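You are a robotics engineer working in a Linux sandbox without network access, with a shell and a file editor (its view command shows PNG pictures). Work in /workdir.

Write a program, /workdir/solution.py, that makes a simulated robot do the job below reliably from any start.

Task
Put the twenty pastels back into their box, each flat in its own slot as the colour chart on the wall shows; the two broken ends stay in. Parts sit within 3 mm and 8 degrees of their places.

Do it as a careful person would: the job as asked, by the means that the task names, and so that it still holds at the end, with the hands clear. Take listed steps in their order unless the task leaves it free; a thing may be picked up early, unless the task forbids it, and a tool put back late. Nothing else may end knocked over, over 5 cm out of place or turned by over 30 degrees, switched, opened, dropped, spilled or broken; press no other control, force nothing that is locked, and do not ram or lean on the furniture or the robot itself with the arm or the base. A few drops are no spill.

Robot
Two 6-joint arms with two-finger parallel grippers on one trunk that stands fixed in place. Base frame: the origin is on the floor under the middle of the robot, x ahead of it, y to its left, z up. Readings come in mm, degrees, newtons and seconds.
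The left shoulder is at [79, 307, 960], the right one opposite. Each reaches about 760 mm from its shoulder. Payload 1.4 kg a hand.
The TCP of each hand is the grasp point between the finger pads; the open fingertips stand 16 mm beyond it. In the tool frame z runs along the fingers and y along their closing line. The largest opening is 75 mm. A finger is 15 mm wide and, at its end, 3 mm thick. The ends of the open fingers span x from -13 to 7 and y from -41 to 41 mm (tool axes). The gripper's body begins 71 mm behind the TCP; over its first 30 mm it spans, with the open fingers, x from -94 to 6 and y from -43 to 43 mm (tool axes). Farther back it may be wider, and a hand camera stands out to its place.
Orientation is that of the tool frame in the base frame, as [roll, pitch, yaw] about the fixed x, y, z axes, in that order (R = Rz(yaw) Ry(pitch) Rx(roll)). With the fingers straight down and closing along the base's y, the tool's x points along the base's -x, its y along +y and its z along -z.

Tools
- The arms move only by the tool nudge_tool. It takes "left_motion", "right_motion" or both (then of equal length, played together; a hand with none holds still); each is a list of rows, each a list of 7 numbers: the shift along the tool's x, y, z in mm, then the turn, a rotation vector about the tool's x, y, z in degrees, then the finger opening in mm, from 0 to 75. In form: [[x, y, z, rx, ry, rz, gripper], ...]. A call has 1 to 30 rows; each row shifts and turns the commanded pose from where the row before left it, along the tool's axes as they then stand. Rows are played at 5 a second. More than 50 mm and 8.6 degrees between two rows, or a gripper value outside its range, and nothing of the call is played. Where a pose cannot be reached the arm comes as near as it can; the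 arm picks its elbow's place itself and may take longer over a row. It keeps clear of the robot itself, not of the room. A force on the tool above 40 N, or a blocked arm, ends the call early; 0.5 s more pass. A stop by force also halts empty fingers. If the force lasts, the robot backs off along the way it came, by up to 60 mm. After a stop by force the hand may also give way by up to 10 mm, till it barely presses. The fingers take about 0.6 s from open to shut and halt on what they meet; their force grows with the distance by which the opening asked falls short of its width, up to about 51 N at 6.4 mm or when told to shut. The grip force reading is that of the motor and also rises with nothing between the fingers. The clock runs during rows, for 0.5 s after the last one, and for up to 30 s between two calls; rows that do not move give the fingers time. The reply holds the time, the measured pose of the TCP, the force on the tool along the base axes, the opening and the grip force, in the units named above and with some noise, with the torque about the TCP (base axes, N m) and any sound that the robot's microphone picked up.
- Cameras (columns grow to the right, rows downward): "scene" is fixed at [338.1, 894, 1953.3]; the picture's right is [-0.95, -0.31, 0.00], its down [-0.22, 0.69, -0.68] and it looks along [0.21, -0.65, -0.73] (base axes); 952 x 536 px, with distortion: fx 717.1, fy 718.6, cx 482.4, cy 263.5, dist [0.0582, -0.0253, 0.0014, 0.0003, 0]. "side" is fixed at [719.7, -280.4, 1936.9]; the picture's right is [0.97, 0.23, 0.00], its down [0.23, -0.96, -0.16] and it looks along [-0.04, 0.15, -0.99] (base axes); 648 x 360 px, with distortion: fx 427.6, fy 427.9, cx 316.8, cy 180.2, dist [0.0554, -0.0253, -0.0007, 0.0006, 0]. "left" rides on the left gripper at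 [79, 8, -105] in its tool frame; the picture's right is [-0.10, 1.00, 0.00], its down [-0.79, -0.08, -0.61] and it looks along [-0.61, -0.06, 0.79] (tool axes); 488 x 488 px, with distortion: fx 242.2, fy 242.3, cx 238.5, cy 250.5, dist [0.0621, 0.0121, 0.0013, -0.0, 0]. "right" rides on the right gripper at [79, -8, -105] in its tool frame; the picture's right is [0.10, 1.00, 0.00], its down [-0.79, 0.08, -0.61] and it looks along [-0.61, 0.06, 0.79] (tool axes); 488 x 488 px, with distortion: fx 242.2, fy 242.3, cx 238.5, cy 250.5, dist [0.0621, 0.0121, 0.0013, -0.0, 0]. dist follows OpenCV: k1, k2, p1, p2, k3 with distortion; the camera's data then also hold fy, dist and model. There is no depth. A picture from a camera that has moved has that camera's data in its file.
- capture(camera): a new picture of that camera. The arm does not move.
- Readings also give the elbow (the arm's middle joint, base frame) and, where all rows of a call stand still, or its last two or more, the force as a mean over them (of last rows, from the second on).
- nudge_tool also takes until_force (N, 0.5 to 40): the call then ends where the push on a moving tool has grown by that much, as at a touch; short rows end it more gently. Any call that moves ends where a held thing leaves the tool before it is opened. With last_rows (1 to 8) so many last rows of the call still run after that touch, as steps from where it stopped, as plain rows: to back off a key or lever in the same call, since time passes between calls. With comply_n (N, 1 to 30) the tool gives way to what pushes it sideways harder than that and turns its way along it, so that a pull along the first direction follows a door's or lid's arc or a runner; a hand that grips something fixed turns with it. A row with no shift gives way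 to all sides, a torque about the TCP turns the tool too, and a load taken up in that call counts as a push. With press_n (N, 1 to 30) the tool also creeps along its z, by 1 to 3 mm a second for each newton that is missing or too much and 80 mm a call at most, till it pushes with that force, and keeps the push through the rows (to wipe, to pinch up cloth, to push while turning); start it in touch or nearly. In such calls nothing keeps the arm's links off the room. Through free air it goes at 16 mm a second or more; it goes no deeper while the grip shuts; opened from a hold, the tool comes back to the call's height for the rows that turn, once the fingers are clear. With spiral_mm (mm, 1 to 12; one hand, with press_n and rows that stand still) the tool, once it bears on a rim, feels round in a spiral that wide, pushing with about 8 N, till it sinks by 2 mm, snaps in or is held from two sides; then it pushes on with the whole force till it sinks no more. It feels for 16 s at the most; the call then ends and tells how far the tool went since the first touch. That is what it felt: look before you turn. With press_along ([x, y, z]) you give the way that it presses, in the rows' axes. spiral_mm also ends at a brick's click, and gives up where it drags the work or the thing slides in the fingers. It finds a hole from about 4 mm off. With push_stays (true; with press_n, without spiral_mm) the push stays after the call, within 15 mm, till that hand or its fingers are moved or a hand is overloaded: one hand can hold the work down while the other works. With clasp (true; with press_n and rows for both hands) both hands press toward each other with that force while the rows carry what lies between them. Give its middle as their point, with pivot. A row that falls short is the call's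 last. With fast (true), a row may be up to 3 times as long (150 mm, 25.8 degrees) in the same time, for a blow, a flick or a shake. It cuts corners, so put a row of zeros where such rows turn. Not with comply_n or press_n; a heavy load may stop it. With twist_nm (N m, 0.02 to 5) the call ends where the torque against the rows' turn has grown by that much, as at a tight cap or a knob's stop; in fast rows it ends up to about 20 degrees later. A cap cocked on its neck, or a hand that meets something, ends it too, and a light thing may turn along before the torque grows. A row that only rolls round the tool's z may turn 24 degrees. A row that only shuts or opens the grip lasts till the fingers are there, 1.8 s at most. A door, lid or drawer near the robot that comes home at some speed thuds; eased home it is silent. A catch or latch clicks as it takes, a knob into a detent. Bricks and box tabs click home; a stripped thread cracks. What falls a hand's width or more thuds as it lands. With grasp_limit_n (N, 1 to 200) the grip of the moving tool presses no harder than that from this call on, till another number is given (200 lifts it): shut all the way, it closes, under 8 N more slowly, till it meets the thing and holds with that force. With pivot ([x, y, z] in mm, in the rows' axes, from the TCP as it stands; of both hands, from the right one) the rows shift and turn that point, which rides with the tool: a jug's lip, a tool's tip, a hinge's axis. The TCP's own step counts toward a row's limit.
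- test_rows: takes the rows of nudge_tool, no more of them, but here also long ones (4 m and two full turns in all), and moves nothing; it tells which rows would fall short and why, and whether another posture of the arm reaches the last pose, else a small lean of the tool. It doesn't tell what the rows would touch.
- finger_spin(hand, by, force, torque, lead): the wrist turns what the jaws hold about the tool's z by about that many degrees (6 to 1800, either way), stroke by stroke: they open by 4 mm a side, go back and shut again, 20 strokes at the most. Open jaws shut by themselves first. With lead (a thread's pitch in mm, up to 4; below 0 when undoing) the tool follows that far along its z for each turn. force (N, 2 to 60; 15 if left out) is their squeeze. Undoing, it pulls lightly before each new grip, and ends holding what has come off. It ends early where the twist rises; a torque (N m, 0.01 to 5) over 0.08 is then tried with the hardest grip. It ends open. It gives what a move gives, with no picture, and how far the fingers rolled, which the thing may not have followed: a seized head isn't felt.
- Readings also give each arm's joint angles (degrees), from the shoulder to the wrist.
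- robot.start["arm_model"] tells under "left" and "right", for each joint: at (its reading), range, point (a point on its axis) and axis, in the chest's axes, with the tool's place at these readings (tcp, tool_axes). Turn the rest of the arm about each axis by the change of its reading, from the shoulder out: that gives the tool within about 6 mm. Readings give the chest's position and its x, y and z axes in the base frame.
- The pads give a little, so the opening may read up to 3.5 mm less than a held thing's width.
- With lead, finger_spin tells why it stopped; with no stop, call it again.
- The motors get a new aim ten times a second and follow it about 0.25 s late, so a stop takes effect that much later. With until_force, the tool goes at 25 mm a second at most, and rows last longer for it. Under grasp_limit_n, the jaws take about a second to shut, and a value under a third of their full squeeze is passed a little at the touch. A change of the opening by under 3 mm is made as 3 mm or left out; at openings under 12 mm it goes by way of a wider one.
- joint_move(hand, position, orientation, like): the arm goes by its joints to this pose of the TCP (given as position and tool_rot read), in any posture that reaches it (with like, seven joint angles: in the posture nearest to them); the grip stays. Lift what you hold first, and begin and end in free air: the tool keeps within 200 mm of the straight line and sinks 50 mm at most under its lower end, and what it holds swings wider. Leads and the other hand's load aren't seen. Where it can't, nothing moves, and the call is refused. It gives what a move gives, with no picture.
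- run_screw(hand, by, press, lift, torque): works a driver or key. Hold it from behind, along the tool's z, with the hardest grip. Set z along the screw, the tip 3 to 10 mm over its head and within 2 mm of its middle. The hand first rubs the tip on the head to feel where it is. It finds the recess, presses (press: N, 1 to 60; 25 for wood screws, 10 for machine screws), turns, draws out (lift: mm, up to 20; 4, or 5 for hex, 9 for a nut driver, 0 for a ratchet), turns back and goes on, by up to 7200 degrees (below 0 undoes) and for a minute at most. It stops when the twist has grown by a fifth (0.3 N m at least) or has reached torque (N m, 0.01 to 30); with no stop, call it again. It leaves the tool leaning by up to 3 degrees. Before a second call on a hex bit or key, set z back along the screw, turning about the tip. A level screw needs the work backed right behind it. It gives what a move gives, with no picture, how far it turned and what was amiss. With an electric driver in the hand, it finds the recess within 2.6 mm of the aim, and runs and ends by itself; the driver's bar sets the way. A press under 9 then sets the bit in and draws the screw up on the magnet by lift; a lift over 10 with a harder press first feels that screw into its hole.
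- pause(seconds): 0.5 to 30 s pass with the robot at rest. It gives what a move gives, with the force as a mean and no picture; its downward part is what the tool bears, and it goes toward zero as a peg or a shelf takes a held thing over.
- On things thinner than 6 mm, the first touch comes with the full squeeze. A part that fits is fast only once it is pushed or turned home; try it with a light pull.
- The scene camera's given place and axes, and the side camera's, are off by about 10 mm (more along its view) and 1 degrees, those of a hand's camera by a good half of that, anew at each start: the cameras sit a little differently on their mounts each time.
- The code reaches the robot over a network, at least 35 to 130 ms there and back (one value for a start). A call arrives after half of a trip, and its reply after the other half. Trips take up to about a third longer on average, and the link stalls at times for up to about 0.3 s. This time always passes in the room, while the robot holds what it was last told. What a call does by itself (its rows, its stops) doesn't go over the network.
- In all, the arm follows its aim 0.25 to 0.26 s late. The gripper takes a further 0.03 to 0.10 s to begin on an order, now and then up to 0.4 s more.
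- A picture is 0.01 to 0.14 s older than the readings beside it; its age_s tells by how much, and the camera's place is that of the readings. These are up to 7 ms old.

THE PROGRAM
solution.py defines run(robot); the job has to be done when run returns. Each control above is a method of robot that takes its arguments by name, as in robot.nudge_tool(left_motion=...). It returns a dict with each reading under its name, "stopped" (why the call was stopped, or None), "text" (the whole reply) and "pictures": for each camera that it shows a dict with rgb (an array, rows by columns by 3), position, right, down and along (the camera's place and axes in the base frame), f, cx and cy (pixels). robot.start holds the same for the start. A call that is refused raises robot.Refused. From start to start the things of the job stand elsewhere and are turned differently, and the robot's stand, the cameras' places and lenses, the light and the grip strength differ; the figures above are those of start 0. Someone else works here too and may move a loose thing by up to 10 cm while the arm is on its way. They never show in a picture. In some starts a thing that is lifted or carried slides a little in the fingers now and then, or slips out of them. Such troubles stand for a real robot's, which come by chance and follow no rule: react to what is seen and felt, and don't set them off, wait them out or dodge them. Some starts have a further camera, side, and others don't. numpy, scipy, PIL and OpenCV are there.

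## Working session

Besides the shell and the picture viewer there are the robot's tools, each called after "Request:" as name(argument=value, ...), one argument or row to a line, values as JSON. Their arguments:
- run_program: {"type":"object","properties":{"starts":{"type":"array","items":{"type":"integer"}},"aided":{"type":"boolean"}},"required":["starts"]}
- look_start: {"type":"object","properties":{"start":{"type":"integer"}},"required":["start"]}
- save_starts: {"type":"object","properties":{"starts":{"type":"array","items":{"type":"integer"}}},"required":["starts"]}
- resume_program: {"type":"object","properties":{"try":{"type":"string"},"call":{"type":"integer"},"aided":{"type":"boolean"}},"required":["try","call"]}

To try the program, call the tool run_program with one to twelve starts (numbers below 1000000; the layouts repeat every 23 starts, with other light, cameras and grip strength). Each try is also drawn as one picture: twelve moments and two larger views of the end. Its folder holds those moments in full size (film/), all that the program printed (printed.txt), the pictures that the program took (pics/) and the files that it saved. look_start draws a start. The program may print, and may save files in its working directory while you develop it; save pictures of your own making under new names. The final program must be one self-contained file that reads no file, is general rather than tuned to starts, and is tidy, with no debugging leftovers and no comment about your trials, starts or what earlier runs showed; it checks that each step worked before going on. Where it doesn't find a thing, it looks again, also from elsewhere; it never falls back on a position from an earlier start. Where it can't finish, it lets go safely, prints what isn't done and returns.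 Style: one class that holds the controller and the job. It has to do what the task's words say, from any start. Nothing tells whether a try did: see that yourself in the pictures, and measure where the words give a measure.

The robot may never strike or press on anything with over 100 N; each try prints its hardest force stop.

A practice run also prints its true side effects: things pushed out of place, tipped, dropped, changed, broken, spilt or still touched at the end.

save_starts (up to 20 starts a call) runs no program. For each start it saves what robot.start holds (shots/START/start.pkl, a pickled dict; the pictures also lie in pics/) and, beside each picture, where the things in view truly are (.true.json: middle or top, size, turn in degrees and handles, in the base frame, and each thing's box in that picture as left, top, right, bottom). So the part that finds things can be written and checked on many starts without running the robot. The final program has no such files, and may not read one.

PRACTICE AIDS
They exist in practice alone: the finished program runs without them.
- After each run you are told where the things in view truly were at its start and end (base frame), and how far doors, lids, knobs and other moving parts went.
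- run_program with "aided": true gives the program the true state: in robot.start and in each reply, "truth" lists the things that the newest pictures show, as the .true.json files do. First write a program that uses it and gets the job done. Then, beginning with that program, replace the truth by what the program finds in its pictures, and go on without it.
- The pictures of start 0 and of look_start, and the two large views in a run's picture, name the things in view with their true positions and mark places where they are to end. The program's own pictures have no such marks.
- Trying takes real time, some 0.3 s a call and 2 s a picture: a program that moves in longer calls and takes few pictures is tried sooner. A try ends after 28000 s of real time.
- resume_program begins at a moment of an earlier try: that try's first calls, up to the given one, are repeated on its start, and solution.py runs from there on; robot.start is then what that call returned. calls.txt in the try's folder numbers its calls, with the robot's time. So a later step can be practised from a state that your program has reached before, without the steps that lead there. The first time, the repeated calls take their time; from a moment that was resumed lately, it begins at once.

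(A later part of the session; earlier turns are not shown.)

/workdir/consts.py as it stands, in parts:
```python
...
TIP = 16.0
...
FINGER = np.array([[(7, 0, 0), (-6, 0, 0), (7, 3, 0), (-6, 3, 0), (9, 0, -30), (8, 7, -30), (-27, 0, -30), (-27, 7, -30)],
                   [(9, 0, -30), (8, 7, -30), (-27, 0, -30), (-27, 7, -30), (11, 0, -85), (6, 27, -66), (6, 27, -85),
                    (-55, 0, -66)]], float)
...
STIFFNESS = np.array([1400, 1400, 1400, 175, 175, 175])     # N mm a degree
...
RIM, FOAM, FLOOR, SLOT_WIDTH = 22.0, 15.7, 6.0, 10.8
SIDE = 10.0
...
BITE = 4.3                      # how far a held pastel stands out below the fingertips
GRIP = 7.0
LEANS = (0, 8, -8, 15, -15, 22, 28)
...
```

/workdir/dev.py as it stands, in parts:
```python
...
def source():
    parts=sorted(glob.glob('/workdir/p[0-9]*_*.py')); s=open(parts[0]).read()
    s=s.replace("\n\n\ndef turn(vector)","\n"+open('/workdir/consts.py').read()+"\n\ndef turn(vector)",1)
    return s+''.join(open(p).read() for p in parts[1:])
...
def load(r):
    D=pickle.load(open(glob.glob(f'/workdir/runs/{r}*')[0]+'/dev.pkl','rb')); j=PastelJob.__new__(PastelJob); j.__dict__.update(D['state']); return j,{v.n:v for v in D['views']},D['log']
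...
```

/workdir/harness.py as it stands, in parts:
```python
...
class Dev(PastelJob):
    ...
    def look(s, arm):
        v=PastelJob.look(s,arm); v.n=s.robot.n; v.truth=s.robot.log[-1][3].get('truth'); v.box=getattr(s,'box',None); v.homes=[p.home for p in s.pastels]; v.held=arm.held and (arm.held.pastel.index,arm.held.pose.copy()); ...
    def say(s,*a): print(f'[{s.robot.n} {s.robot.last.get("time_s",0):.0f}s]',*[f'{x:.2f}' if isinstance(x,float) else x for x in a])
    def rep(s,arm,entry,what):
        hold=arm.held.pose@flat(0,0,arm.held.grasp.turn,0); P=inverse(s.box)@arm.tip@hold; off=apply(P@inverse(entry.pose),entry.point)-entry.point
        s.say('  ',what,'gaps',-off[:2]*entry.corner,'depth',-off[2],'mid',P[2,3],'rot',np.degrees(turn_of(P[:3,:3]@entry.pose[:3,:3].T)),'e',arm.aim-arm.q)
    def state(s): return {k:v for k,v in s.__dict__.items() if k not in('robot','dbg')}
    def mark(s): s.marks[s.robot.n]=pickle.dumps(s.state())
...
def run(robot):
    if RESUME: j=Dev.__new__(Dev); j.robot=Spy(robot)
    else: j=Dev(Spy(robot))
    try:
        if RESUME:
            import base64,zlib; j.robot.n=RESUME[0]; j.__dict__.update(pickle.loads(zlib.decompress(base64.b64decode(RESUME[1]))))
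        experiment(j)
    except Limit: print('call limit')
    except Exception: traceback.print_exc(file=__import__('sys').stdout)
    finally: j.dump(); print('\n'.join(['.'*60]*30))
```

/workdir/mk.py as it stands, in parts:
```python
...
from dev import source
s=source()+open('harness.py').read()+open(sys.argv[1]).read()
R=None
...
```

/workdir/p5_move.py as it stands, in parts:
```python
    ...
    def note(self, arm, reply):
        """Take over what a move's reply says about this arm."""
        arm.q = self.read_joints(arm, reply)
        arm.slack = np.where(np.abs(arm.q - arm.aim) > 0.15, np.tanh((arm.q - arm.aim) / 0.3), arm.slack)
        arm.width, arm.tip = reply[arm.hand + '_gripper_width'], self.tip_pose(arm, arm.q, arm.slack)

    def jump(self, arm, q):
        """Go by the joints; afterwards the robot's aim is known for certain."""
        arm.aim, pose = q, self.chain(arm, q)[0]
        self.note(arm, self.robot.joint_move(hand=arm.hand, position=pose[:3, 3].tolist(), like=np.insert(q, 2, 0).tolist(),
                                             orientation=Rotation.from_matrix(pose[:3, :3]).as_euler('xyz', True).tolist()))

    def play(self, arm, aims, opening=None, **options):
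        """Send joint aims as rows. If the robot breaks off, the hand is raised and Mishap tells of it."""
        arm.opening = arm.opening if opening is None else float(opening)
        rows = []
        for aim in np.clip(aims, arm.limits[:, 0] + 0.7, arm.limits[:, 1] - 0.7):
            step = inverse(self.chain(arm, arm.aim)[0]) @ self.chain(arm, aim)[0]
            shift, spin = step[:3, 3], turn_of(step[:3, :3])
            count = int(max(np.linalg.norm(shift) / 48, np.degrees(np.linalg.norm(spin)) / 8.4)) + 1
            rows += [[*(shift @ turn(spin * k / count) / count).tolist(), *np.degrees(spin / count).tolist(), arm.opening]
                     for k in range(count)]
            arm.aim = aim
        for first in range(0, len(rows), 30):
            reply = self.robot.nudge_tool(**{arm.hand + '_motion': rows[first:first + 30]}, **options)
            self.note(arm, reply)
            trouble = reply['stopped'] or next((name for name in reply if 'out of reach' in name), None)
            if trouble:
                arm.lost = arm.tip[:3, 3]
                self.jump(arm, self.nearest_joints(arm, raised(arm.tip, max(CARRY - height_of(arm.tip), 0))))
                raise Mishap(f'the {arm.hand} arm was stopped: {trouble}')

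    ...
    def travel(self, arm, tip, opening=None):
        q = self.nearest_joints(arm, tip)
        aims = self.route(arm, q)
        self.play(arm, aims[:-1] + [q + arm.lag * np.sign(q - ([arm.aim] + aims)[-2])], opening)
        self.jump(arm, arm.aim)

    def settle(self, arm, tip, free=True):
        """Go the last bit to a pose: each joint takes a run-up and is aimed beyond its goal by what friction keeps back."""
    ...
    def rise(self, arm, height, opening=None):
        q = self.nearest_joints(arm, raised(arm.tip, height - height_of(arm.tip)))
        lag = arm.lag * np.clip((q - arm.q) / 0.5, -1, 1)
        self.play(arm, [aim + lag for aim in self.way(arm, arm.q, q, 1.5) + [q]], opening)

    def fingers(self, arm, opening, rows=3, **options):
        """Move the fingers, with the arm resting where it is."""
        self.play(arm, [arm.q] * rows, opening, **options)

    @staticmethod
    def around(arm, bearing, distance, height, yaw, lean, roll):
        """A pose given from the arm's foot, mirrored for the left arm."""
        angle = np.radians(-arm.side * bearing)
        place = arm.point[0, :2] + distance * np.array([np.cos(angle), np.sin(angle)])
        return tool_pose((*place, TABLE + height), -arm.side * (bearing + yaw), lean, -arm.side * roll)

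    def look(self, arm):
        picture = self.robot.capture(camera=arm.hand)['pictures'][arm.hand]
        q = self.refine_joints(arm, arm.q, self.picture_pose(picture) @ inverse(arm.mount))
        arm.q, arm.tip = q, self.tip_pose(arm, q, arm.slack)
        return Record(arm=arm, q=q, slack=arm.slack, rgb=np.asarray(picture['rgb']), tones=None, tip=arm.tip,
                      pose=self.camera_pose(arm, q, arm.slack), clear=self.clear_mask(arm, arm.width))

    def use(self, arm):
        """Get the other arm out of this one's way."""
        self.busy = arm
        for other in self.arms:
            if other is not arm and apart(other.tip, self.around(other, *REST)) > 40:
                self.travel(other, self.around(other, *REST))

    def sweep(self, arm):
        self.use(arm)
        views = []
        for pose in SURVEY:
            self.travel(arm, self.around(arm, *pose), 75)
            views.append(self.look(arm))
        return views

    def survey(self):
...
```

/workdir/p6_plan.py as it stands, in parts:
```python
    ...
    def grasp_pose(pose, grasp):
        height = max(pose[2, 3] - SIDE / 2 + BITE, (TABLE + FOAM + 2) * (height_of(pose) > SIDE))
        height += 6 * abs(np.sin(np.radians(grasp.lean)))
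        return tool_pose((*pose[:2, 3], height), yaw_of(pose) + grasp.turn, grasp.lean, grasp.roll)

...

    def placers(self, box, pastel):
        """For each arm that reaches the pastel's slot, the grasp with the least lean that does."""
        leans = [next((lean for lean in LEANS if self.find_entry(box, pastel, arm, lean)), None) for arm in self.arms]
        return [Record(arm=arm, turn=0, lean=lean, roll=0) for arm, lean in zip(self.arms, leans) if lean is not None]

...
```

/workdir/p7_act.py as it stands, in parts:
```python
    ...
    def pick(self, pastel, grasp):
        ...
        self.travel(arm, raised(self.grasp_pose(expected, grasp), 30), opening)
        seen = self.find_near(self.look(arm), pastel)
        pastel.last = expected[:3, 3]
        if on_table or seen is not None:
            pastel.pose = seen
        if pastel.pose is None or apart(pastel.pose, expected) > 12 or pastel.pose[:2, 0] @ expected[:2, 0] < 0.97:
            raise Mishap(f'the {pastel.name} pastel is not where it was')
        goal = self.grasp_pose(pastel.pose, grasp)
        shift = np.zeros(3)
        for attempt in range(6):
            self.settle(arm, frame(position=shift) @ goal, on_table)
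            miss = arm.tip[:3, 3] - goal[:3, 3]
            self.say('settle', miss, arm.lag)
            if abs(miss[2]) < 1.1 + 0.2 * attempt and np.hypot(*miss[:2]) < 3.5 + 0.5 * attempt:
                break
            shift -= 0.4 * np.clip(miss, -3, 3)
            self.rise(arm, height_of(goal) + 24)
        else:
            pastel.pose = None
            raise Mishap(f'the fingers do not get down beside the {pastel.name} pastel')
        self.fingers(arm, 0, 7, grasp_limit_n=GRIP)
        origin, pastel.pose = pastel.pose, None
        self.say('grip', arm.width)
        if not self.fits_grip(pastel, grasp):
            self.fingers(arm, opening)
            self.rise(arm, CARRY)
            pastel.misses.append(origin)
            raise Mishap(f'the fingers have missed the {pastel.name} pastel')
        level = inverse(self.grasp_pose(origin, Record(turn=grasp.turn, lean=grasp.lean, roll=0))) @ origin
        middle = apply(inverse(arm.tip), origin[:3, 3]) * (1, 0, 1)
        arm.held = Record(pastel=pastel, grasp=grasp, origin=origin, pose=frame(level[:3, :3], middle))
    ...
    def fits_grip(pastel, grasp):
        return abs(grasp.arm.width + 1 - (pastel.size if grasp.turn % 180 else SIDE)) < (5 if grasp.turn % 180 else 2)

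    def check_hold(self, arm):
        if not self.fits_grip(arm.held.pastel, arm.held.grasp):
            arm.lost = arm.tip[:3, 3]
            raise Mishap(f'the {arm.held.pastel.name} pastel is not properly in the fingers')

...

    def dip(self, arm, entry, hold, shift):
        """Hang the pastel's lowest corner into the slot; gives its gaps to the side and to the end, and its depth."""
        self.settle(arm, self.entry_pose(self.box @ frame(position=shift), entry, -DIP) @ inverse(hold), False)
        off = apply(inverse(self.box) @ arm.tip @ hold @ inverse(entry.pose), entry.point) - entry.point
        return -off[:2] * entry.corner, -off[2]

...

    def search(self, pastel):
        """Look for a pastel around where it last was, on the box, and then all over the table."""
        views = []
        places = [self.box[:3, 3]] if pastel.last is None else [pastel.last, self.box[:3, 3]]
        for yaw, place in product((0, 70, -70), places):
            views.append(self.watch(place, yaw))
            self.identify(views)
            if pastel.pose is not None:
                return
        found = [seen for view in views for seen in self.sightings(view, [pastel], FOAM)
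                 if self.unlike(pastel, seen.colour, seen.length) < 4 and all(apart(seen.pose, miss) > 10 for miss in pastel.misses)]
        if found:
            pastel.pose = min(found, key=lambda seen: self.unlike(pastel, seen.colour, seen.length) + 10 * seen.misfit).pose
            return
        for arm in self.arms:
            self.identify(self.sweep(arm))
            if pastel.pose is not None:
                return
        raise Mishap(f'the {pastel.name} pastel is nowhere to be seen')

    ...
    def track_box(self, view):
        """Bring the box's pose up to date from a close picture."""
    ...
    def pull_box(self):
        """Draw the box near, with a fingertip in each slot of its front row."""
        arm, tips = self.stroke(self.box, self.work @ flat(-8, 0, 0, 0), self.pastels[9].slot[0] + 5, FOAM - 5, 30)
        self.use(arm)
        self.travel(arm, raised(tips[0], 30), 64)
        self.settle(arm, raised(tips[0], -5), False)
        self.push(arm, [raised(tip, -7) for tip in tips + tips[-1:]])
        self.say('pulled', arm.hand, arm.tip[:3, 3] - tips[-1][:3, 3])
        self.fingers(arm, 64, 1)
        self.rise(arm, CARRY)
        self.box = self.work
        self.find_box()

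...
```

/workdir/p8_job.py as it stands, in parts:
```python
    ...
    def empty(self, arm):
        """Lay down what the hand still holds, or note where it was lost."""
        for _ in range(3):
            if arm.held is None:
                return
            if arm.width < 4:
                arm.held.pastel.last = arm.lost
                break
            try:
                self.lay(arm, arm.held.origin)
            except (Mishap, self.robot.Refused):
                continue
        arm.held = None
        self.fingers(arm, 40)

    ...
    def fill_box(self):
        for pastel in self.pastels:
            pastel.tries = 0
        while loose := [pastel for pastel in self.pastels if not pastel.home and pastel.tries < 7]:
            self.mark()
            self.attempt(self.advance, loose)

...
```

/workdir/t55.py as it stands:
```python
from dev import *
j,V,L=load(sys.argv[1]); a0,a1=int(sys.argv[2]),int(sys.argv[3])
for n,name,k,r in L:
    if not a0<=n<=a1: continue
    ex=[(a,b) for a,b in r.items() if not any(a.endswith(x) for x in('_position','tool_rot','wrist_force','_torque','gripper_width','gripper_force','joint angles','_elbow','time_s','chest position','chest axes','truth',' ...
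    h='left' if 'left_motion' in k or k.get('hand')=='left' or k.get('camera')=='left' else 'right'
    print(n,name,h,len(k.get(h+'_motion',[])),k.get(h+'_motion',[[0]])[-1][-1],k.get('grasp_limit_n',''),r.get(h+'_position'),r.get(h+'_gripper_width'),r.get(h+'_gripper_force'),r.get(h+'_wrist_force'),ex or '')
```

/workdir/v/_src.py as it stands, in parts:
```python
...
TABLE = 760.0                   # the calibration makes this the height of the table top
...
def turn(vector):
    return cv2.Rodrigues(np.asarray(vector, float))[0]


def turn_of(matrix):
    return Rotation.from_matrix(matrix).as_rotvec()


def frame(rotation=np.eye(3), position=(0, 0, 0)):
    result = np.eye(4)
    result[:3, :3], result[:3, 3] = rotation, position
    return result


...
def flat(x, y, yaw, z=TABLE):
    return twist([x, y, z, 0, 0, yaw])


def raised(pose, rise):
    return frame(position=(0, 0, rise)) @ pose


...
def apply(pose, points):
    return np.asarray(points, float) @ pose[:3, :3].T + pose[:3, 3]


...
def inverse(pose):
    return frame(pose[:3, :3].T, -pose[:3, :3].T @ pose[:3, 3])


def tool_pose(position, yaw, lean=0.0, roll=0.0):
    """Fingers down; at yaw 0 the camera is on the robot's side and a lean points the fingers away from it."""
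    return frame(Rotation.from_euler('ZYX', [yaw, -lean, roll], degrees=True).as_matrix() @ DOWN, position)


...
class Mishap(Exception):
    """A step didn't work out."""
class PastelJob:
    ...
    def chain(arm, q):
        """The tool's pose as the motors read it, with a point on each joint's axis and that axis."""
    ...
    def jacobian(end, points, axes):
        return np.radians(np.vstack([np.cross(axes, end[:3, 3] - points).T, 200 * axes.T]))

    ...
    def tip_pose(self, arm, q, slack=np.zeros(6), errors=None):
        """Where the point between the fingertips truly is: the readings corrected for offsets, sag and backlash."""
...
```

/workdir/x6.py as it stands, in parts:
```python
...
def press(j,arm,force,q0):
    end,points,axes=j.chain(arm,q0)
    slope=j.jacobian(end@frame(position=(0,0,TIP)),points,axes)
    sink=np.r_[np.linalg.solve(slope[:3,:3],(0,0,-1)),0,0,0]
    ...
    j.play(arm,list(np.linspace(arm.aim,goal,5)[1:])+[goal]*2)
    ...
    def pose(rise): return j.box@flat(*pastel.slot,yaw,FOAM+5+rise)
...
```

Request:
resume_program(
  try="015_start114",
  call=155,
  aided=true,
)

```text
start 114: the program ran to its end; ended at 827 s after 330 calls; force stops 0; side effects: pastel yellow broken; pastel black broken; pastel box was pushed out of place; picture: runs/016_start114/film.png
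truly, at the start (base frame, mm): black pastel middle [379.0, 201.0, 765.0], turned -102.0 degrees; dark grey pastel middle [484.0, 81.0, 765.0], turned -103.0 degrees; umber pastel middle [367.0, 370.0, 765.0], turned -119.0 degrees; navy blue pastel middle [539.0, 206.0, 765.0], turned -88.0 degrees; royal blue pastel middle [536.0, -217.0, 765.0], turned -106.0 degrees; sky blue pastel middle [531.0, 60.0, 765.0], turned 59.0 degrees; dark green pastel middle [429.0, 314.0, 765.0], turned 23.0 degrees; teal pastel middle [457.0, -151.0, 765.0], turned 179.0 degrees; light green pastel middle [380.0, -204.0, 765.0], turned 35.0 degrees; yellow pastel middle [357.0, 279.0, 765.0], turned 42.0 degrees; dark brown pastel middle [380.0, -89.0, 765.0], turned -74.0 degrees; sienna pastel middle [548.0, -288.0, 765.0], turned -48.0 degrees; violet pastel middle [536.0, -3.0, 765.0], turned 130.0 degrees; magenta pastel middle [456.0, 359.0, 765.0], turned -2.0 degrees; red pastel middle [416.0, -1.0, 765.0], turned 18.0 degrees; dark orange pastel middle [466.0, 159.0, 765.0], turned 88.0 degrees
truly, at the end (base frame, mm): black pastel middle [8096.0, -21752.0, -59995.0], turned -102.0 degrees; dark grey pastel middle [345.0, 62.0, 776.0], turned 98.0 degrees; umber pastel middle [365.0, 64.0, 776.0], turned 98.0 degrees; navy blue pastel middle [540.0, 206.0, 765.0], turned -88.0 degrees; royal blue pastel middle [536.0, -217.0, 765.0], turned -106.0 degrees; sky blue pastel middle [423.0, 73.0, 776.0], turned -82.0 degrees; dark green pastel middle [425.0, 317.0, 765.0], turned 24.0 degrees; teal pastel middle [457.0, -151.0, 765.0], turned 179.0 degrees; light green pastel middle [380.0, -204.0, 765.0], turned 35.0 degrees; yellow pastel middle [8096.0, -20752.0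, -59995.0], turned 43.0 degrees; dark brown pastel middle [380.0, -89.0, 765.0], turned -74.0 degrees; sienna pastel middle [548.0, -288.0, 765.0], turned -48.0 degrees; violet pastel middle [448.0, -210.0, 765.0], turned 31.0 degrees; magenta pastel middle [390.0, 3.0, 776.0], turned -84.0 degrees; red pastel middle [441.0, 228.0, 765.0], turned -118.0 degrees; dark orange pastel middle [466.0, 159.0, 765.0], turned 88.0 degrees
asured one
[437 750s] FERRY black left 180 0 0 [409.57 6.50 780.70] [448.00 396.00]
[441 762s] settle [0.61 -2.07 1.84] [0.50 1.17 0.66 0.87 0.80 0.72]
[443 766s] settle [-0.45 -1.41 1.36] [0.50 1.17 0.66 0.87 0.80 0.72]
[445 770s] settle [1.10 2.22 1.73] [0.50 1.17 0.66 0.87 0.80 0.72]
[447 774s] settle [-0.66 0.82 1.41] [0.50 1.17 0.66 0.87 0.80 0.72]
[448 776s] grip 0.00
[450 779s] MISHAP the fingers have missed the black pastel
[468 800s] FERRY black left 180 0 0 [463.13 72.59 780.70] [448.00 396.00]
[472 811s] settle [-0.20 -1.56 0.25] [0.50 1.17 0.66 0.87 0.80 0.72]
[473 812s] grip 0.00
[475 815s] MISHAP the fingers have missed the black pastel
call limit
............................................................
............................................................
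............................................................
............................................................
............................................................
............................................................
............................................................
............................................................
............................................................
............................................................
............................................................
............................................................
............................................................
............................................................
............................................................
............................................................
............................................................
............................................................
............................................................
............................................................
............................................................
............................................................
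............................................................
............................................................
............................................................
............................................................
............................................................
............................................................
............................................................
............................................................
```

```bash
cd /workdir
grep -v -E "^\.\.\.|settle" runs/016_start114/printed.txt | cut -c1-150 | sed -n 1,95p
```

```text
[164 294s] grip 9.30
[165 295s] INSERT sky blue left 0 21.00
[168 300s] box [1.02 1.21] 0.14 0.91 drift [5.83 -3.11] 2.63
[169 302s]    land off [0.39 3.96] mid 24.77 rot [0.28 -0.12 0.52] w 9.30 F [0.10 1.70 5.40]
[170 304s]    F3 off [0.73 4.37] mid 25.03 rot [0.36 -0.14 0.52] w 9.30 F [-4.20 3.90 3.70]
[171 306s]    F6 off [0.34 4.11] mid 24.34 rot [0.27 -0.03 0.53] w 9.30 F [-2.40 1.90 5.80]
[172 308s]    F10 off [-1.71 3.93] mid 14.23 rot [0.51 0.77 0.55] w 9.30 F [-2.40 2.90 7.00]
[177 314s] PAT sky blue 20.94 middle 14.23 attempt 0
[182 323s] grip 9.30
[183 325s] INSERT magenta left 0 19.00
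[186 329s] box [0.77 -2.94] 0.34 0.97 drift [4.85 -2.17] 2.97
[187 332s]    land off [-1.01 1.25] mid 20.26 rot [-0.16 -0.07 -0.22] w 9.30 F [-0.40 2.60 3.00]
[188 334s]    F3 off [-0.73 1.98] mid 20.09 rot [-0.04 0.04 -0.22] w 9.30 F [-6.00 7.60 2.40]
[189 335s]    F6 off [-1.20 1.56] mid 19.59 rot [-0.04 0.04 -0.28] w 9.30 F [-4.30 3.80 6.00]
[190 337s]    F10 off [-1.42 1.24] mid 14.47 rot [0.08 0.34 -0.28] w 9.30 F [-4.70 4.50 8.70]
[195 344s] PAT magenta 21.00 middle 14.47 attempt 0
[200 353s] grip 9.30
[201 354s] INSERT dark grey left 0 18.30
[204 359s] box [-0.18 -1.86] -0.26 0.92 drift [3.28 -2.88] 2.71
[205 362s]    land off [0.30 2.01] mid 19.13 rot [0.29 -0.00 0.34] w 9.30 F [2.00 -2.00 5.80]
[206 364s]    F3 off [0.61 2.34] mid 19.08 rot [0.47 -0.02 0.33] w 9.30 F [-4.10 4.10 4.20]
[207 366s]    F6 off [0.52 2.43] mid 17.18 rot [0.49 0.18 0.44] w 9.30 F [-2.00 2.70 7.60]
[208 367s]    F10 off [0.63 1.79] mid 13.09 rot [0.40 0.29 0.21] w 9.30 F [-1.40 0.90 9.20]
[213 374s] PAT dark grey 20.32 middle 13.09 attempt 0
[219 387s] grip 9.30
[220 389s] INSERT umber left 0 17.90
[224 398s] box [-0.61 -1.77] 0.07 0.90 drift [3.30 -2.86] 2.78
[225 400s]    land off [0.45 1.06] mid 19.65 rot [0.08 -0.09 -0.01] w 9.30 F [1.00 -0.40 5.70]
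[226 402s]    F3 off [0.98 1.39] mid 19.51 rot [0.05 -0.11 -0.01] w 9.30 F [-3.40 2.50 4.00]
[227 404s]    F6 off [0.56 0.80] mid 17.42 rot [0.06 -0.01 -0.07] w 9.30 F [-2.10 2.40 5.80]
[228 406s]    F10 off [0.22 0.47] mid 13.51 rot [0.09 0.20 -0.07] w 9.30 F [0.00 2.10 8.70]
[233 412s] PAT umber 20.49 middle 13.51 attempt 0
[238 423s] grip 9.30
[239 425s] INSERT dark green left 0 18.50
[242 431s] box [-0.23 -0.65] -0.03 0.89 drift [3.30 -3.04] 2.75
[243 433s]    land off [0.79 -0.91] mid 20.55 rot [-0.19 0.10 0.20] w 9.30 F [1.30 0.10 2.90]
[244 435s]    F3 off [0.98 -0.61] mid 20.12 rot [-0.20 0.18 0.30] w 9.30 F [-7.00 5.70 2.40]
[245 437s]    F6 off [0.90 -0.57] mid 18.82 rot [-0.28 0.30 0.31] w 9.30 F [-1.70 1.70 6.00]
[246 439s]    F10 off [0.09 -1.41] mid 15.51 rot [-0.27 0.40 0.21] w 9.30 F [-3.20 2.70 8.50]
[249 440s] box [2.36 2.40] 0.36 0.97 drift [5.53 -0.52] 3.11
[250 443s]    land off [-0.28 3.72] mid 22.84 rot [0.50 0.26 0.07] w 9.30 F [1.90 -0.80 4.10]
[251 445s]    F3 off [-0.24 4.26] mid 22.65 rot [0.70 0.34 -0.03] w 9.30 F [-8.10 7.00 4.00]
[252 447s]    F6 off [-0.43 4.19] mid 20.88 rot [0.71 0.54 0.02] w 9.30 F [-6.50 4.50 6.00]
[253 448s]    F10 off [-0.37 3.92] mid 18.50 rot [0.71 0.64 0.02] w 9.30 F [-1.60 -0.40 8.10]
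[256 450s] box [-0.13 0.72] -0.00 0.96 drift [5.36 0.19] 3.11
[257 452s]    land off [-1.04 1.69] mid 21.52 rot [0.41 0.16 0.06] w 9.30 F [-0.30 1.70 3.40]
[258 454s]    F3 off [-0.93 2.29] mid 19.39 rot [0.48 0.23 0.16] w 9.30 F [-6.30 4.70 2.70]
[259 456s]    F6 off [-1.16 2.05] mid 18.93 rot [0.40 0.35 0.16] w 9.30 F [-6.80 4.90 5.60]
[260 458s]    F10 off [-1.18 1.94] mid 17.38 rot [0.42 0.46 0.17] w 9.30 F [-1.10 0.90 9.40]
[263 459s] box [-0.40 -0.53] -0.03 0.95 drift [4.99 -0.35] 3.08
[264 462s]    land off [0.89 0.67] mid 21.80 rot [0.10 0.08 -0.00] w 9.30 F [1.20 1.20 3.10]
[265 464s]    F3 off [1.48 0.89] mid 20.95 rot [0.07 0.06 0.01] w 9.30 F [-2.40 2.20 2.90]
[266 466s]    F6 off [0.69 0.64] mid 18.04 rot [0.20 0.27 -0.09] w 9.30 F [0.80 0.00 5.50]
[267 467s]    F10 off [0.50 0.55] mid 17.05 rot [0.11 0.38 -0.05] w 9.30 F [-1.70 1.00 8.90]
[269 469s] MISHAP no go
[272 477s] lay 2.97
[281 491s] grip 9.20
[282 0s] HEARD crash
[283 494s] MISHAP the left arm was stopped: stopped in row 1 (left hand): the held thing left the tool; the commanded pose is now the measured one
[292 508s] grip 0.00
[294 511s] MISHAP the fingers have missed the yellow pastel
[302 524s] grip 0.00
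[304 527s] MISHAP the fingers have missed the yellow pastel
[312 539s] grip 0.00
[314 543s] MISHAP the fingers have missed the yellow pastel
[322 555s] grip 0.00
[324 558s] MISHAP the fingers have missed the yellow pastel
[332 570s] grip 0.00
[334 573s] MISHAP the fingers have missed the yellow pastel
[342 585s] grip 0.00
[344 588s] MISHAP the fingers have missed the yellow pastel
[351 601s] grip 9.30
[352 602s] INSERT peach left 0 18.20
[355 608s] box [-2.59 -3.97] -0.53 0.98 drift [2.62 -4.45] 2.54
[356 610s]    land off [-4.66 3.45] mid 19.81 rot [0.18 0.16 0.11] w 9.30 F [-2.00 3.20 2.00]
[357 612s]    F3 off [-4.06 4.05] mid 18.09 rot [0.13 0.12 0.20] w 9.30 F [-4.20 3.90 4.50]
[358 614s]    F6 off [-4.37 3.59] mid 15.30 rot [-0.05 0.05 0.21] w 9.30 F [-5.80 4.50 6.70]
[359 616s]    F10 off [-3.94 3.40] mid 14.31 rot [0.07 0.25 0.21] w 9.30 F [-3.00 2.80 10.20]
[364 622s] PAT peach 11.03 middle 14.31 attempt 0
[370 637s] grip 9.10
[371 638s] INSERT navy blue left 0 19.70
[375 648s] box [3.50 -2.64] 0.44 0.82 drift [2.15 -3.71] 2.98
[376 650s]    land off [-0.12 -0.12] mid 19.18 rot [-0.20 0.12 0.10] w 9.10 F [0.50 1.80 4.20]
[377 652s]    F3 off [0.24 0.26] mid 18.98 rot [-0.10 0.11 0.10] w 9.10 F [-2.30 2.50 4.80]
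[378 654s]    F6 off [-0.08 0.41] mid 18.11 rot [-0.10 0.21 0.10] w 9.10 F [-4.10 4.60 7.00]
[379 656s]    F10 off [-0.66 0.00] mid 17.11 rot [-0.09 0.31 0.10] w 9.10 F [-4.20 2.70 9.80]
[382 657s] box [2.44 2.49] 0.37 0.81 drift [4.46 -1.10] 3.35
[383 660s]    land off [-0.52 -1.00] mid 19.64 rot [0.19 -0.10 -0.23] w 9.10 F [0.10 0.50 1.80]
[384 662s]    F3 off [0.01 -0.47] mid 18.32 rot [0.16 -0.02 -0.16] w 9.10 F [-3.80 2.80 3.70]
[385 663s]    F6 off [-0.77 -0.85] mid 17.79 rot [0.19 0.09 -0.26] w 9.10 F [-2.80 3.10 7.70]
[386 665s]    F10 off [-1.15 -1.18] mid 17.09 rot [0.20 0.20 -0.26] w 9.10 F [-0.50 1.50 10.40]
[389 667s] box [-0.77 -1.21] -0.21 0.81 drift [3.76 -2.35] 3.14
[390 669s]    land off [-1.21 0.13] mid 18.29 rot [0.31 0.19 0.12] w 9.10 F [2.40 -0.40 3.50]
[391 671s]    F3 off [-0.60 0.82] mid 18.19 rot [0.40 0.19 0.16] w 9.10 F [-2.60 2.90 4.20]
[392 673s]    F6 off [-1.15 0.38] mid 17.70 rot [0.31 0.19 0.06] w 9.10 F [-1.80 2.40 8.40]
```

```bash
cd /workdir
python3 t55.py 016 276 283 | cut -c1-170; grep -n -B6 -A1 HEARD runs/016_start114/printed.txt | tail -9 | cut -c1-140; n=$(grep HEARD runs/016_start114/printed.txt | tail -1 | sed 's/\[\([0-9]*\).*/\1/'); python3 t55.py 016 $((n-3)) $((n+1)) | cut -c1-170; python3 t55.py 016 198 201 | cut -c1-150
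```

```text
276 joint_move left 0 0  [355.3, 279.0, 807.2] 30.2 0.0 [-0.6, 1.0, 1.6] 
277 capture left 0 0  None None None None 
278 nudge_tool left 9 30.0  [355.6, 278.2, 777.9] 30.2 0.0 [0.5, 0.8, 2.8] 
279 nudge_tool left 5 30.0  [352.1, 279.5, 803.9] 30.2 0.1 [-0.3, 0.2, -3.6] 
280 nudge_tool left 9 30.0  [356.3, 277.5, 780.2] 30.2 0.0 [0.4, 1.7, 3.3] 
281 nudge_tool left 7 0.0 7.0 [356.0, 277.4, 780.4] 9.2 14.1 [-0.4, 0.7, 0.4] 
282 nudge_tool left 6 0.0  [351.4, 277.8, 781.8] 0.0 42.3 [0.6, -0.9, -0.3] [('stopped', 'stopped in row 1 (left hand): the held thing left the tool; the commanded pose i
283 joint_move left 0 0  [356.7, 277.9, 827.5] 0.0 42.4 [0.0, -0.4, -0.9] 
--
118-[400 684s]    F10 off [-0.02 -0.74] mid 16.97 rot [-0.08 0.51 -0.11] w 9.10 F [-0.90 0.90 10.80]
119-[402 685s] MISHAP no go
120-[406 698s] lay 0.11
121-[412 707s] settle [-1.86 0.96 -2.94] [0.43 1.19 0.66 0.78 0.73 0.71]
122-[414 711s] settle [-0.51 0.61 0.99] [0.50 1.17 0.66 0.87 0.80 0.72]
123-[415 713s] grip 9.10
124:[416 0s] HEARD crash
125-[417 715s] MISHAP the left arm was stopped: stopped in row 2 (left hand): the held thing left the tool; the commanded pose is now the me
413 nudge_tool left 5 30.0  [374.5, 198.8, 803.3] 30.1 0.1 [-0.8, 0.3, -3.6] 
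414 nudge_tool left 9 30.0  [378.4, 196.9, 781.1] 30.1 0.1 [-0.3, 1.1, 2.5] 
415 nudge_tool left 7 0.0 7.0 [378.9, 197.9, 781.7] 9.1 17.3 [0.7, -0.3, 0.0] 
416 nudge_tool left 6 0.0  [376.6, 198.7, 787.4] 0.3 0.0 [-0.3, -0.2, 0.6] [('stopped', 'stopped in row 2 (left hand): the held thing left the tool; the commanded pose is
417 joint_move left 0 0  [379.3, 197.9, 827.8] 0.3 0.1 [0.6, -0.3, -0.8] 
198 capture left 0 0  None None None None 
199 nudge_tool left 9 30.0  [438.5, 401.5, 781.0] 30.0 0.1 [-0.3, 0.9, 3.1] 
200 nudge_tool left 7 0.0 7.0 [438.2, 403.1, 781.6] 9.3 18.4 [1.2, 0.2, -0.3] 
201 nudge_tool left 5 0.0  [436.0, 403.1, 815.2] 9.3 18.3 [0.3, 0.0, -2.5] 
```

```bash
cd /workdir && cp p6_plan.py old/p6_c5.py && cp p7_act.py old/p7_c5b.py
python3 - <<'EOF'
def sub(path,a,b):
    s=open(path).read(); assert s.count(a)==1,(path,a,s.count(a)); open(path,'w').write(s.replace(a,b))
def between(path,a,b,new):
    s=open(path).read(); i=s.index(a); k=s.index(b,i) if b else len(s); open(path,'w').write(s[:i]+new+s[k:])
between('consts.py','GRIP = 7.0',None,'''SQUEEZE = 2.4                   # the fingers are asked to shut this much beyond a pastel's width; much more crushes it
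LEANS = (0, 8, -8, 15, -15, 22, 28)
DROP = 9.0                      # a pastel enters its slot with its outer end this much lower,
BACK = 4.5                      # and this far from the slot's end
''')
sub('p5_move.py','''        arm.width, arm.tip = reply[arm.hand + '_gripper_width'], self.tip_pose(arm, arm.q, arm.slack)
''','''        arm.width, arm.grip = reply[arm.hand + '_gripper_width'], reply[arm.hand + '_gripper_force']
        arm.tip = self.tip_pose(arm, arm.q, arm.slack)
''')
sub('p5_move.py','''        arm.opening = arm.opening if opening is None else float(opening)
        rows = []
        for aim in np.clip(aims, arm.limits[:, 0] + 0.7, arm.limits[:, 1] - 0.7):
''','''        rows, openings = [], np.broadcast_to(arm.opening if opening is None else opening, len(aims)).astype(float).tolist()
        for aim, arm.opening in zip(np.clip(aims, arm.limits[:, 0] + 0.7, arm.limits[:, 1] - 0.7), openings):
''')
between('p5_move.py','    def fingers(','    @staticmethod\n    def around','''    def press(self, arm, force):
        """Press straight down on what the hand touches."""
        end, points, axes = self.chain(arm, arm.q)
        down = -self.jacobian(end @ frame(position=(0, 0, TIP)), points, axes)[2]
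        goal = arm.q + arm.lag * np.sign(down) * (0, 1, 1, 0, 0, 0) + np.degrees(force * down) / STIFFNESS
        self.play(arm, [*np.linspace(arm.aim, goal, 5)[1:], goal])

    def fingers(self, arm, *openings):
        """Move the fingers through these openings, with the arm resting where it is."""
        self.play(arm, [arm.q] * (len(openings) + 2), [*openings, openings[-1], openings[-1]])

''')
between('p6_plan.py','    @staticmethod\n    def make_entry','    def placers','''    @staticmethod
    def make_entry(pastel, yaw):
        """The pose in the box in which a pastel's outer end, tilted down, is about to enter its slot."""
        outward = np.sign(pastel.slot[1])
        back = (pastel.slot_length - pastel.size) / 2 if pastel.worn else BACK
        point = np.r_[pastel.slot + (0, outward * (pastel.slot_length / 2 - back)), FOAM]
        return Record(point=point, pose=frame(turn((-outward * DROP / pastel.size, 0, 0)), point)
                      @ flat(0, -outward * pastel.size / 2, yaw, SIDE / 2))

    def find_entry(self, box, pastel, arm, lean):
        """How this arm can best bring the pastel into its slot, holding it with that lean; None if it can't."""
        centre = flat(0, 0, 0, TABLE + SIDE / 2)
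        hold = inverse(self.grasp_pose(centre, Record(turn=0, lean=lean, roll=0))) @ centre
        entries = [self.make_entry(pastel, yaw) for yaw in (90, -90)]
        for entry in entries:
            entry.merit = min(8, *(self.ease(arm, raised(box @ entry.pose @ inverse(hold), rise)) for rise in (16, -10)))
        return max((entry for entry in entries if entry.merit > 0), key=lambda entry: entry.merit, default=None)

    def find_shove(self, pastel, gap):
        """An arm and its pose, with shut fingers just above the foam, this far beyond the inner end of the slot."""
        y = pastel.slot[1] - np.sign(pastel.slot[1]) * (pastel.slot_length / 2 + gap)
        options = []
        for arm, lean in product(self.arms, range(0, 42, 6)):
            tip = self.box @ tool_pose((pastel.slot[0], y, FOAM + 3 + 6 * np.sin(np.radians(lean))), 0, lean)
            ease = min(self.ease(arm, raised(tip, rise)) for rise in (22, -8))
            options.append((100 * min(ease, 0) + min(ease, 5) - 0.3 * lean + 12 * (arm is self.busy), arm, tip))
        return max(options, key=lambda option: option[0])[1:]

''')
sub('p7_act.py','''        self.fingers(arm, 0, 7, grasp_limit_n=GRIP)
''','''        width = pastel.size - 1 if grasp.turn % 180 else SIDE
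        self.fingers(arm, *(width - SQUEEZE + np.array([9.3, 6.2, 3.1, 0, 0])))
''')
sub('p7_act.py',"self.say('grip', arm.width)","self.say('grip', arm.width, arm.grip)")
sub('p7_act.py',"        return abs(grasp.arm.width + 1 - (pastel.size if grasp.turn % 180 else SIDE)) < (5 if grasp.turn % 180 else 2)",
 "        return grasp.arm.grip > 3 and 0.7 < grasp.arm.width - grasp.arm.opening < (7 if grasp.turn % 180 else 3.5)")
sub('p7_act.py','''        shift = np.zeros(3)
        for attempt in range(6):
            self.settle(arm, frame(position=shift) @ goal, on_table)
''','''        for attempt in range(6):
            self.settle(arm, goal, on_table)
''')
sub('p7_act.py','''            shift -= 0.4 * np.clip(miss, -3, 3)
''','')
between('p7_act.py','    def dip(','    def search(','''    def enter(self, arm):
        """Get the outer end of the held pastel into its slot, and let go of it there."""
        pastel, grasp = arm.held.pastel, arm.held.grasp
        hold = arm.held.pose @ flat(0, 0, grasp.turn, 0)
        entry = self.find_entry(self.box, pastel, arm, grasp.lean)
        self.say('INSERT', pastel.name, arm.hand, grasp.lean, entry.merit)
        self.travel(arm, raised(self.box @ entry.pose @ inverse(hold), 36))
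        self.settle(arm, raised(self.box @ entry.pose @ inverse(hold), 16))
        for attempt in range(10):
            self.check_hold(arm)
            self.track_box(self.look(arm))
            self.settle(arm, raised(self.box @ entry.pose @ inverse(hold), -4), False)
            off = apply(inverse(self.box) @ arm.tip @ hold @ inverse(entry.pose), entry.point) - entry.point
            self.rep(arm, entry, 'dip')
            if abs(off[0]) < 2.6 and abs(off[1]) < (1.8 if pastel.worn else 3.2):
                for force in (3, 6):
                    self.press(arm, force)
                    self.rep(arm, entry, f'press{force}')
                    middle = apply(inverse(self.box) @ arm.tip, hold[:3, 3])
                    if middle[2] < FOAM:
                        break
                if middle[2] < FOAM + 0.5:
                    break
            self.rise(arm, FOAM + 24)
        else:
            raise Mishap(f'the {pastel.name} pastel does not go into its slot')
        self.fingers(arm, 15)
        arm.held, pastel.last = None, apply(self.box, (*pastel.slot, 0))
        self.rise(arm, FOAM + 30)

    def shove(self, pastel, beyond):
        """Push the pastel's raised end along until it drops, by opening the fingers behind it; then feel its height."""
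        arm, tip = self.find_shove(pastel, 14)
        self.use(arm)
        self.travel(arm, raised(tip, 42), 0)
        self.settle(arm, raised(tip, 22))
        self.track_box(self.look(arm))
        arm, tip = self.find_shove(pastel, 14)
        self.settle(arm, tip, False)
        place = apply(inverse(self.box), arm.tip[:3, 3])
        gap = (pastel.slot[1] - place[1]) * np.sign(pastel.slot[1]) - pastel.slot_length / 2
        self.say('   shove from', place[0] - pastel.slot[0], gap, place[2] - FOAM)
        reach = 2 * (gap + beyond - 3)
        self.fingers(arm, *np.linspace(reach - 16, reach, 5).clip(0), reach, reach - 10)
        self.rise(arm, FOAM + 20)
        arm.opening = reach + 10
        self.settle(arm, raised(tip, -10), False)
        height = apply(arm.tip, np.vstack([FINGER[0, :4] * (1, side, 1) for side in (-1, 1)]))[:, 2].min() - TABLE
        self.rise(arm, FOAM + 30)
        return height

    def insert(self, arm):
        """Put the held pastel into its slot."""
        pastel = arm.held.pastel
        self.enter(arm)
        for beyond in (-2,) if pastel.worn else (2.5, 4, 6):
            height = self.shove(pastel, beyond)
            self.say('PAT', pastel.name, height, beyond)
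            if height < FOAM + 1:
                pastel.home = True
                return
        pastel.pose = self.box @ flat(*pastel.slot, 90, FOAM + SIDE / 2)
        raise Mishap(f'the {pastel.name} pastel does not lie flat in its slot')

''')
sub('p7_act.py','self.fingers(arm, 64, 1)','self.fingers(arm, 64)')
sub('p8_job.py','            if arm.width < 4:','            if arm.grip < 3:')
between('harness.py','    def rep(','    def state','''    def rep(s,arm,entry,what):
        hold=arm.held.pose@flat(0,0,arm.held.grasp.turn,0); P=inverse(s.box)@arm.tip@hold; off=apply(P@inverse(entry.pose),entry.point)-entry.point
        s.say('  ',what,'off',off,'mid',P[2,3],'rot',np.degrees(turn_of(P[:3,:3]@entry.pose[:3,:3].T)),'w',arm.width,arm.grip)
''')
s=open('harness.py').read().replace("['.'*60]*30","['.'*150]*14"); open('harness.py','w').write(s)
open('x7.py','w').write('''
LIMIT=300
def experiment(j):
    for a in j.arms: j.jump(a,a.q)
    j.fill_box()
''')
EOF
python3 mk.py x7.py runs/015_start114 155 && python3 - <<'EOF'
import sys; sys.path.insert(0,'/workdir')
from dev import *
D=pickle.load(open('/workdir/runs/015_start114/dev.pkl','rb')); j=PastelJob.__new__(PastelJob); j.__dict__.update(pickle.loads(D['marks'][155]))
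for p in j.pastels[::3]:
    a,t=j.find_shove(p,14); e=j.make_entry(p,90)
    print(p.name,[(g.arm.hand,g.lean) for g in j.placers(j.box,p)],a.hand,round(j.ease(a,t),1),apply(e.pose,[(-p.size/2,0,-5),(p.size/2,0,-5)]).ravel())
EOF
```

```text
yellow [('left', 0)] left 6.2 [ 88.20   0.50  24.66  88.20  53.65  15.70]
dark green [('left', 0), ('right', 28)] left 7.1 [ 30.50  -1.61  24.66  30.50  52.55  15.70]
navy blue [('left', 0), ('right', 15)] left 20.7 [-28.80  -1.35  24.66 -28.80  51.70  15.70]
black [('left', 0), ('right', 8)] left 28.9 [-87.00   5.58  24.64 -87.00  50.70  15.70]
peach [('left', 15), ('right', 0)] left 6.5 [ 48.90 -54.95  15.70  48.90  -2.61  24.66]
red [('left', 8), ('right', 0)] left 20.8 [-10.40 -55.75  15.70 -10.40  -3.41  24.66]
sienna [('left', 0), ('right', 0)] left 29.3 [-69.10 -55.20  15.70 -69.10  -5.60  24.65]
```

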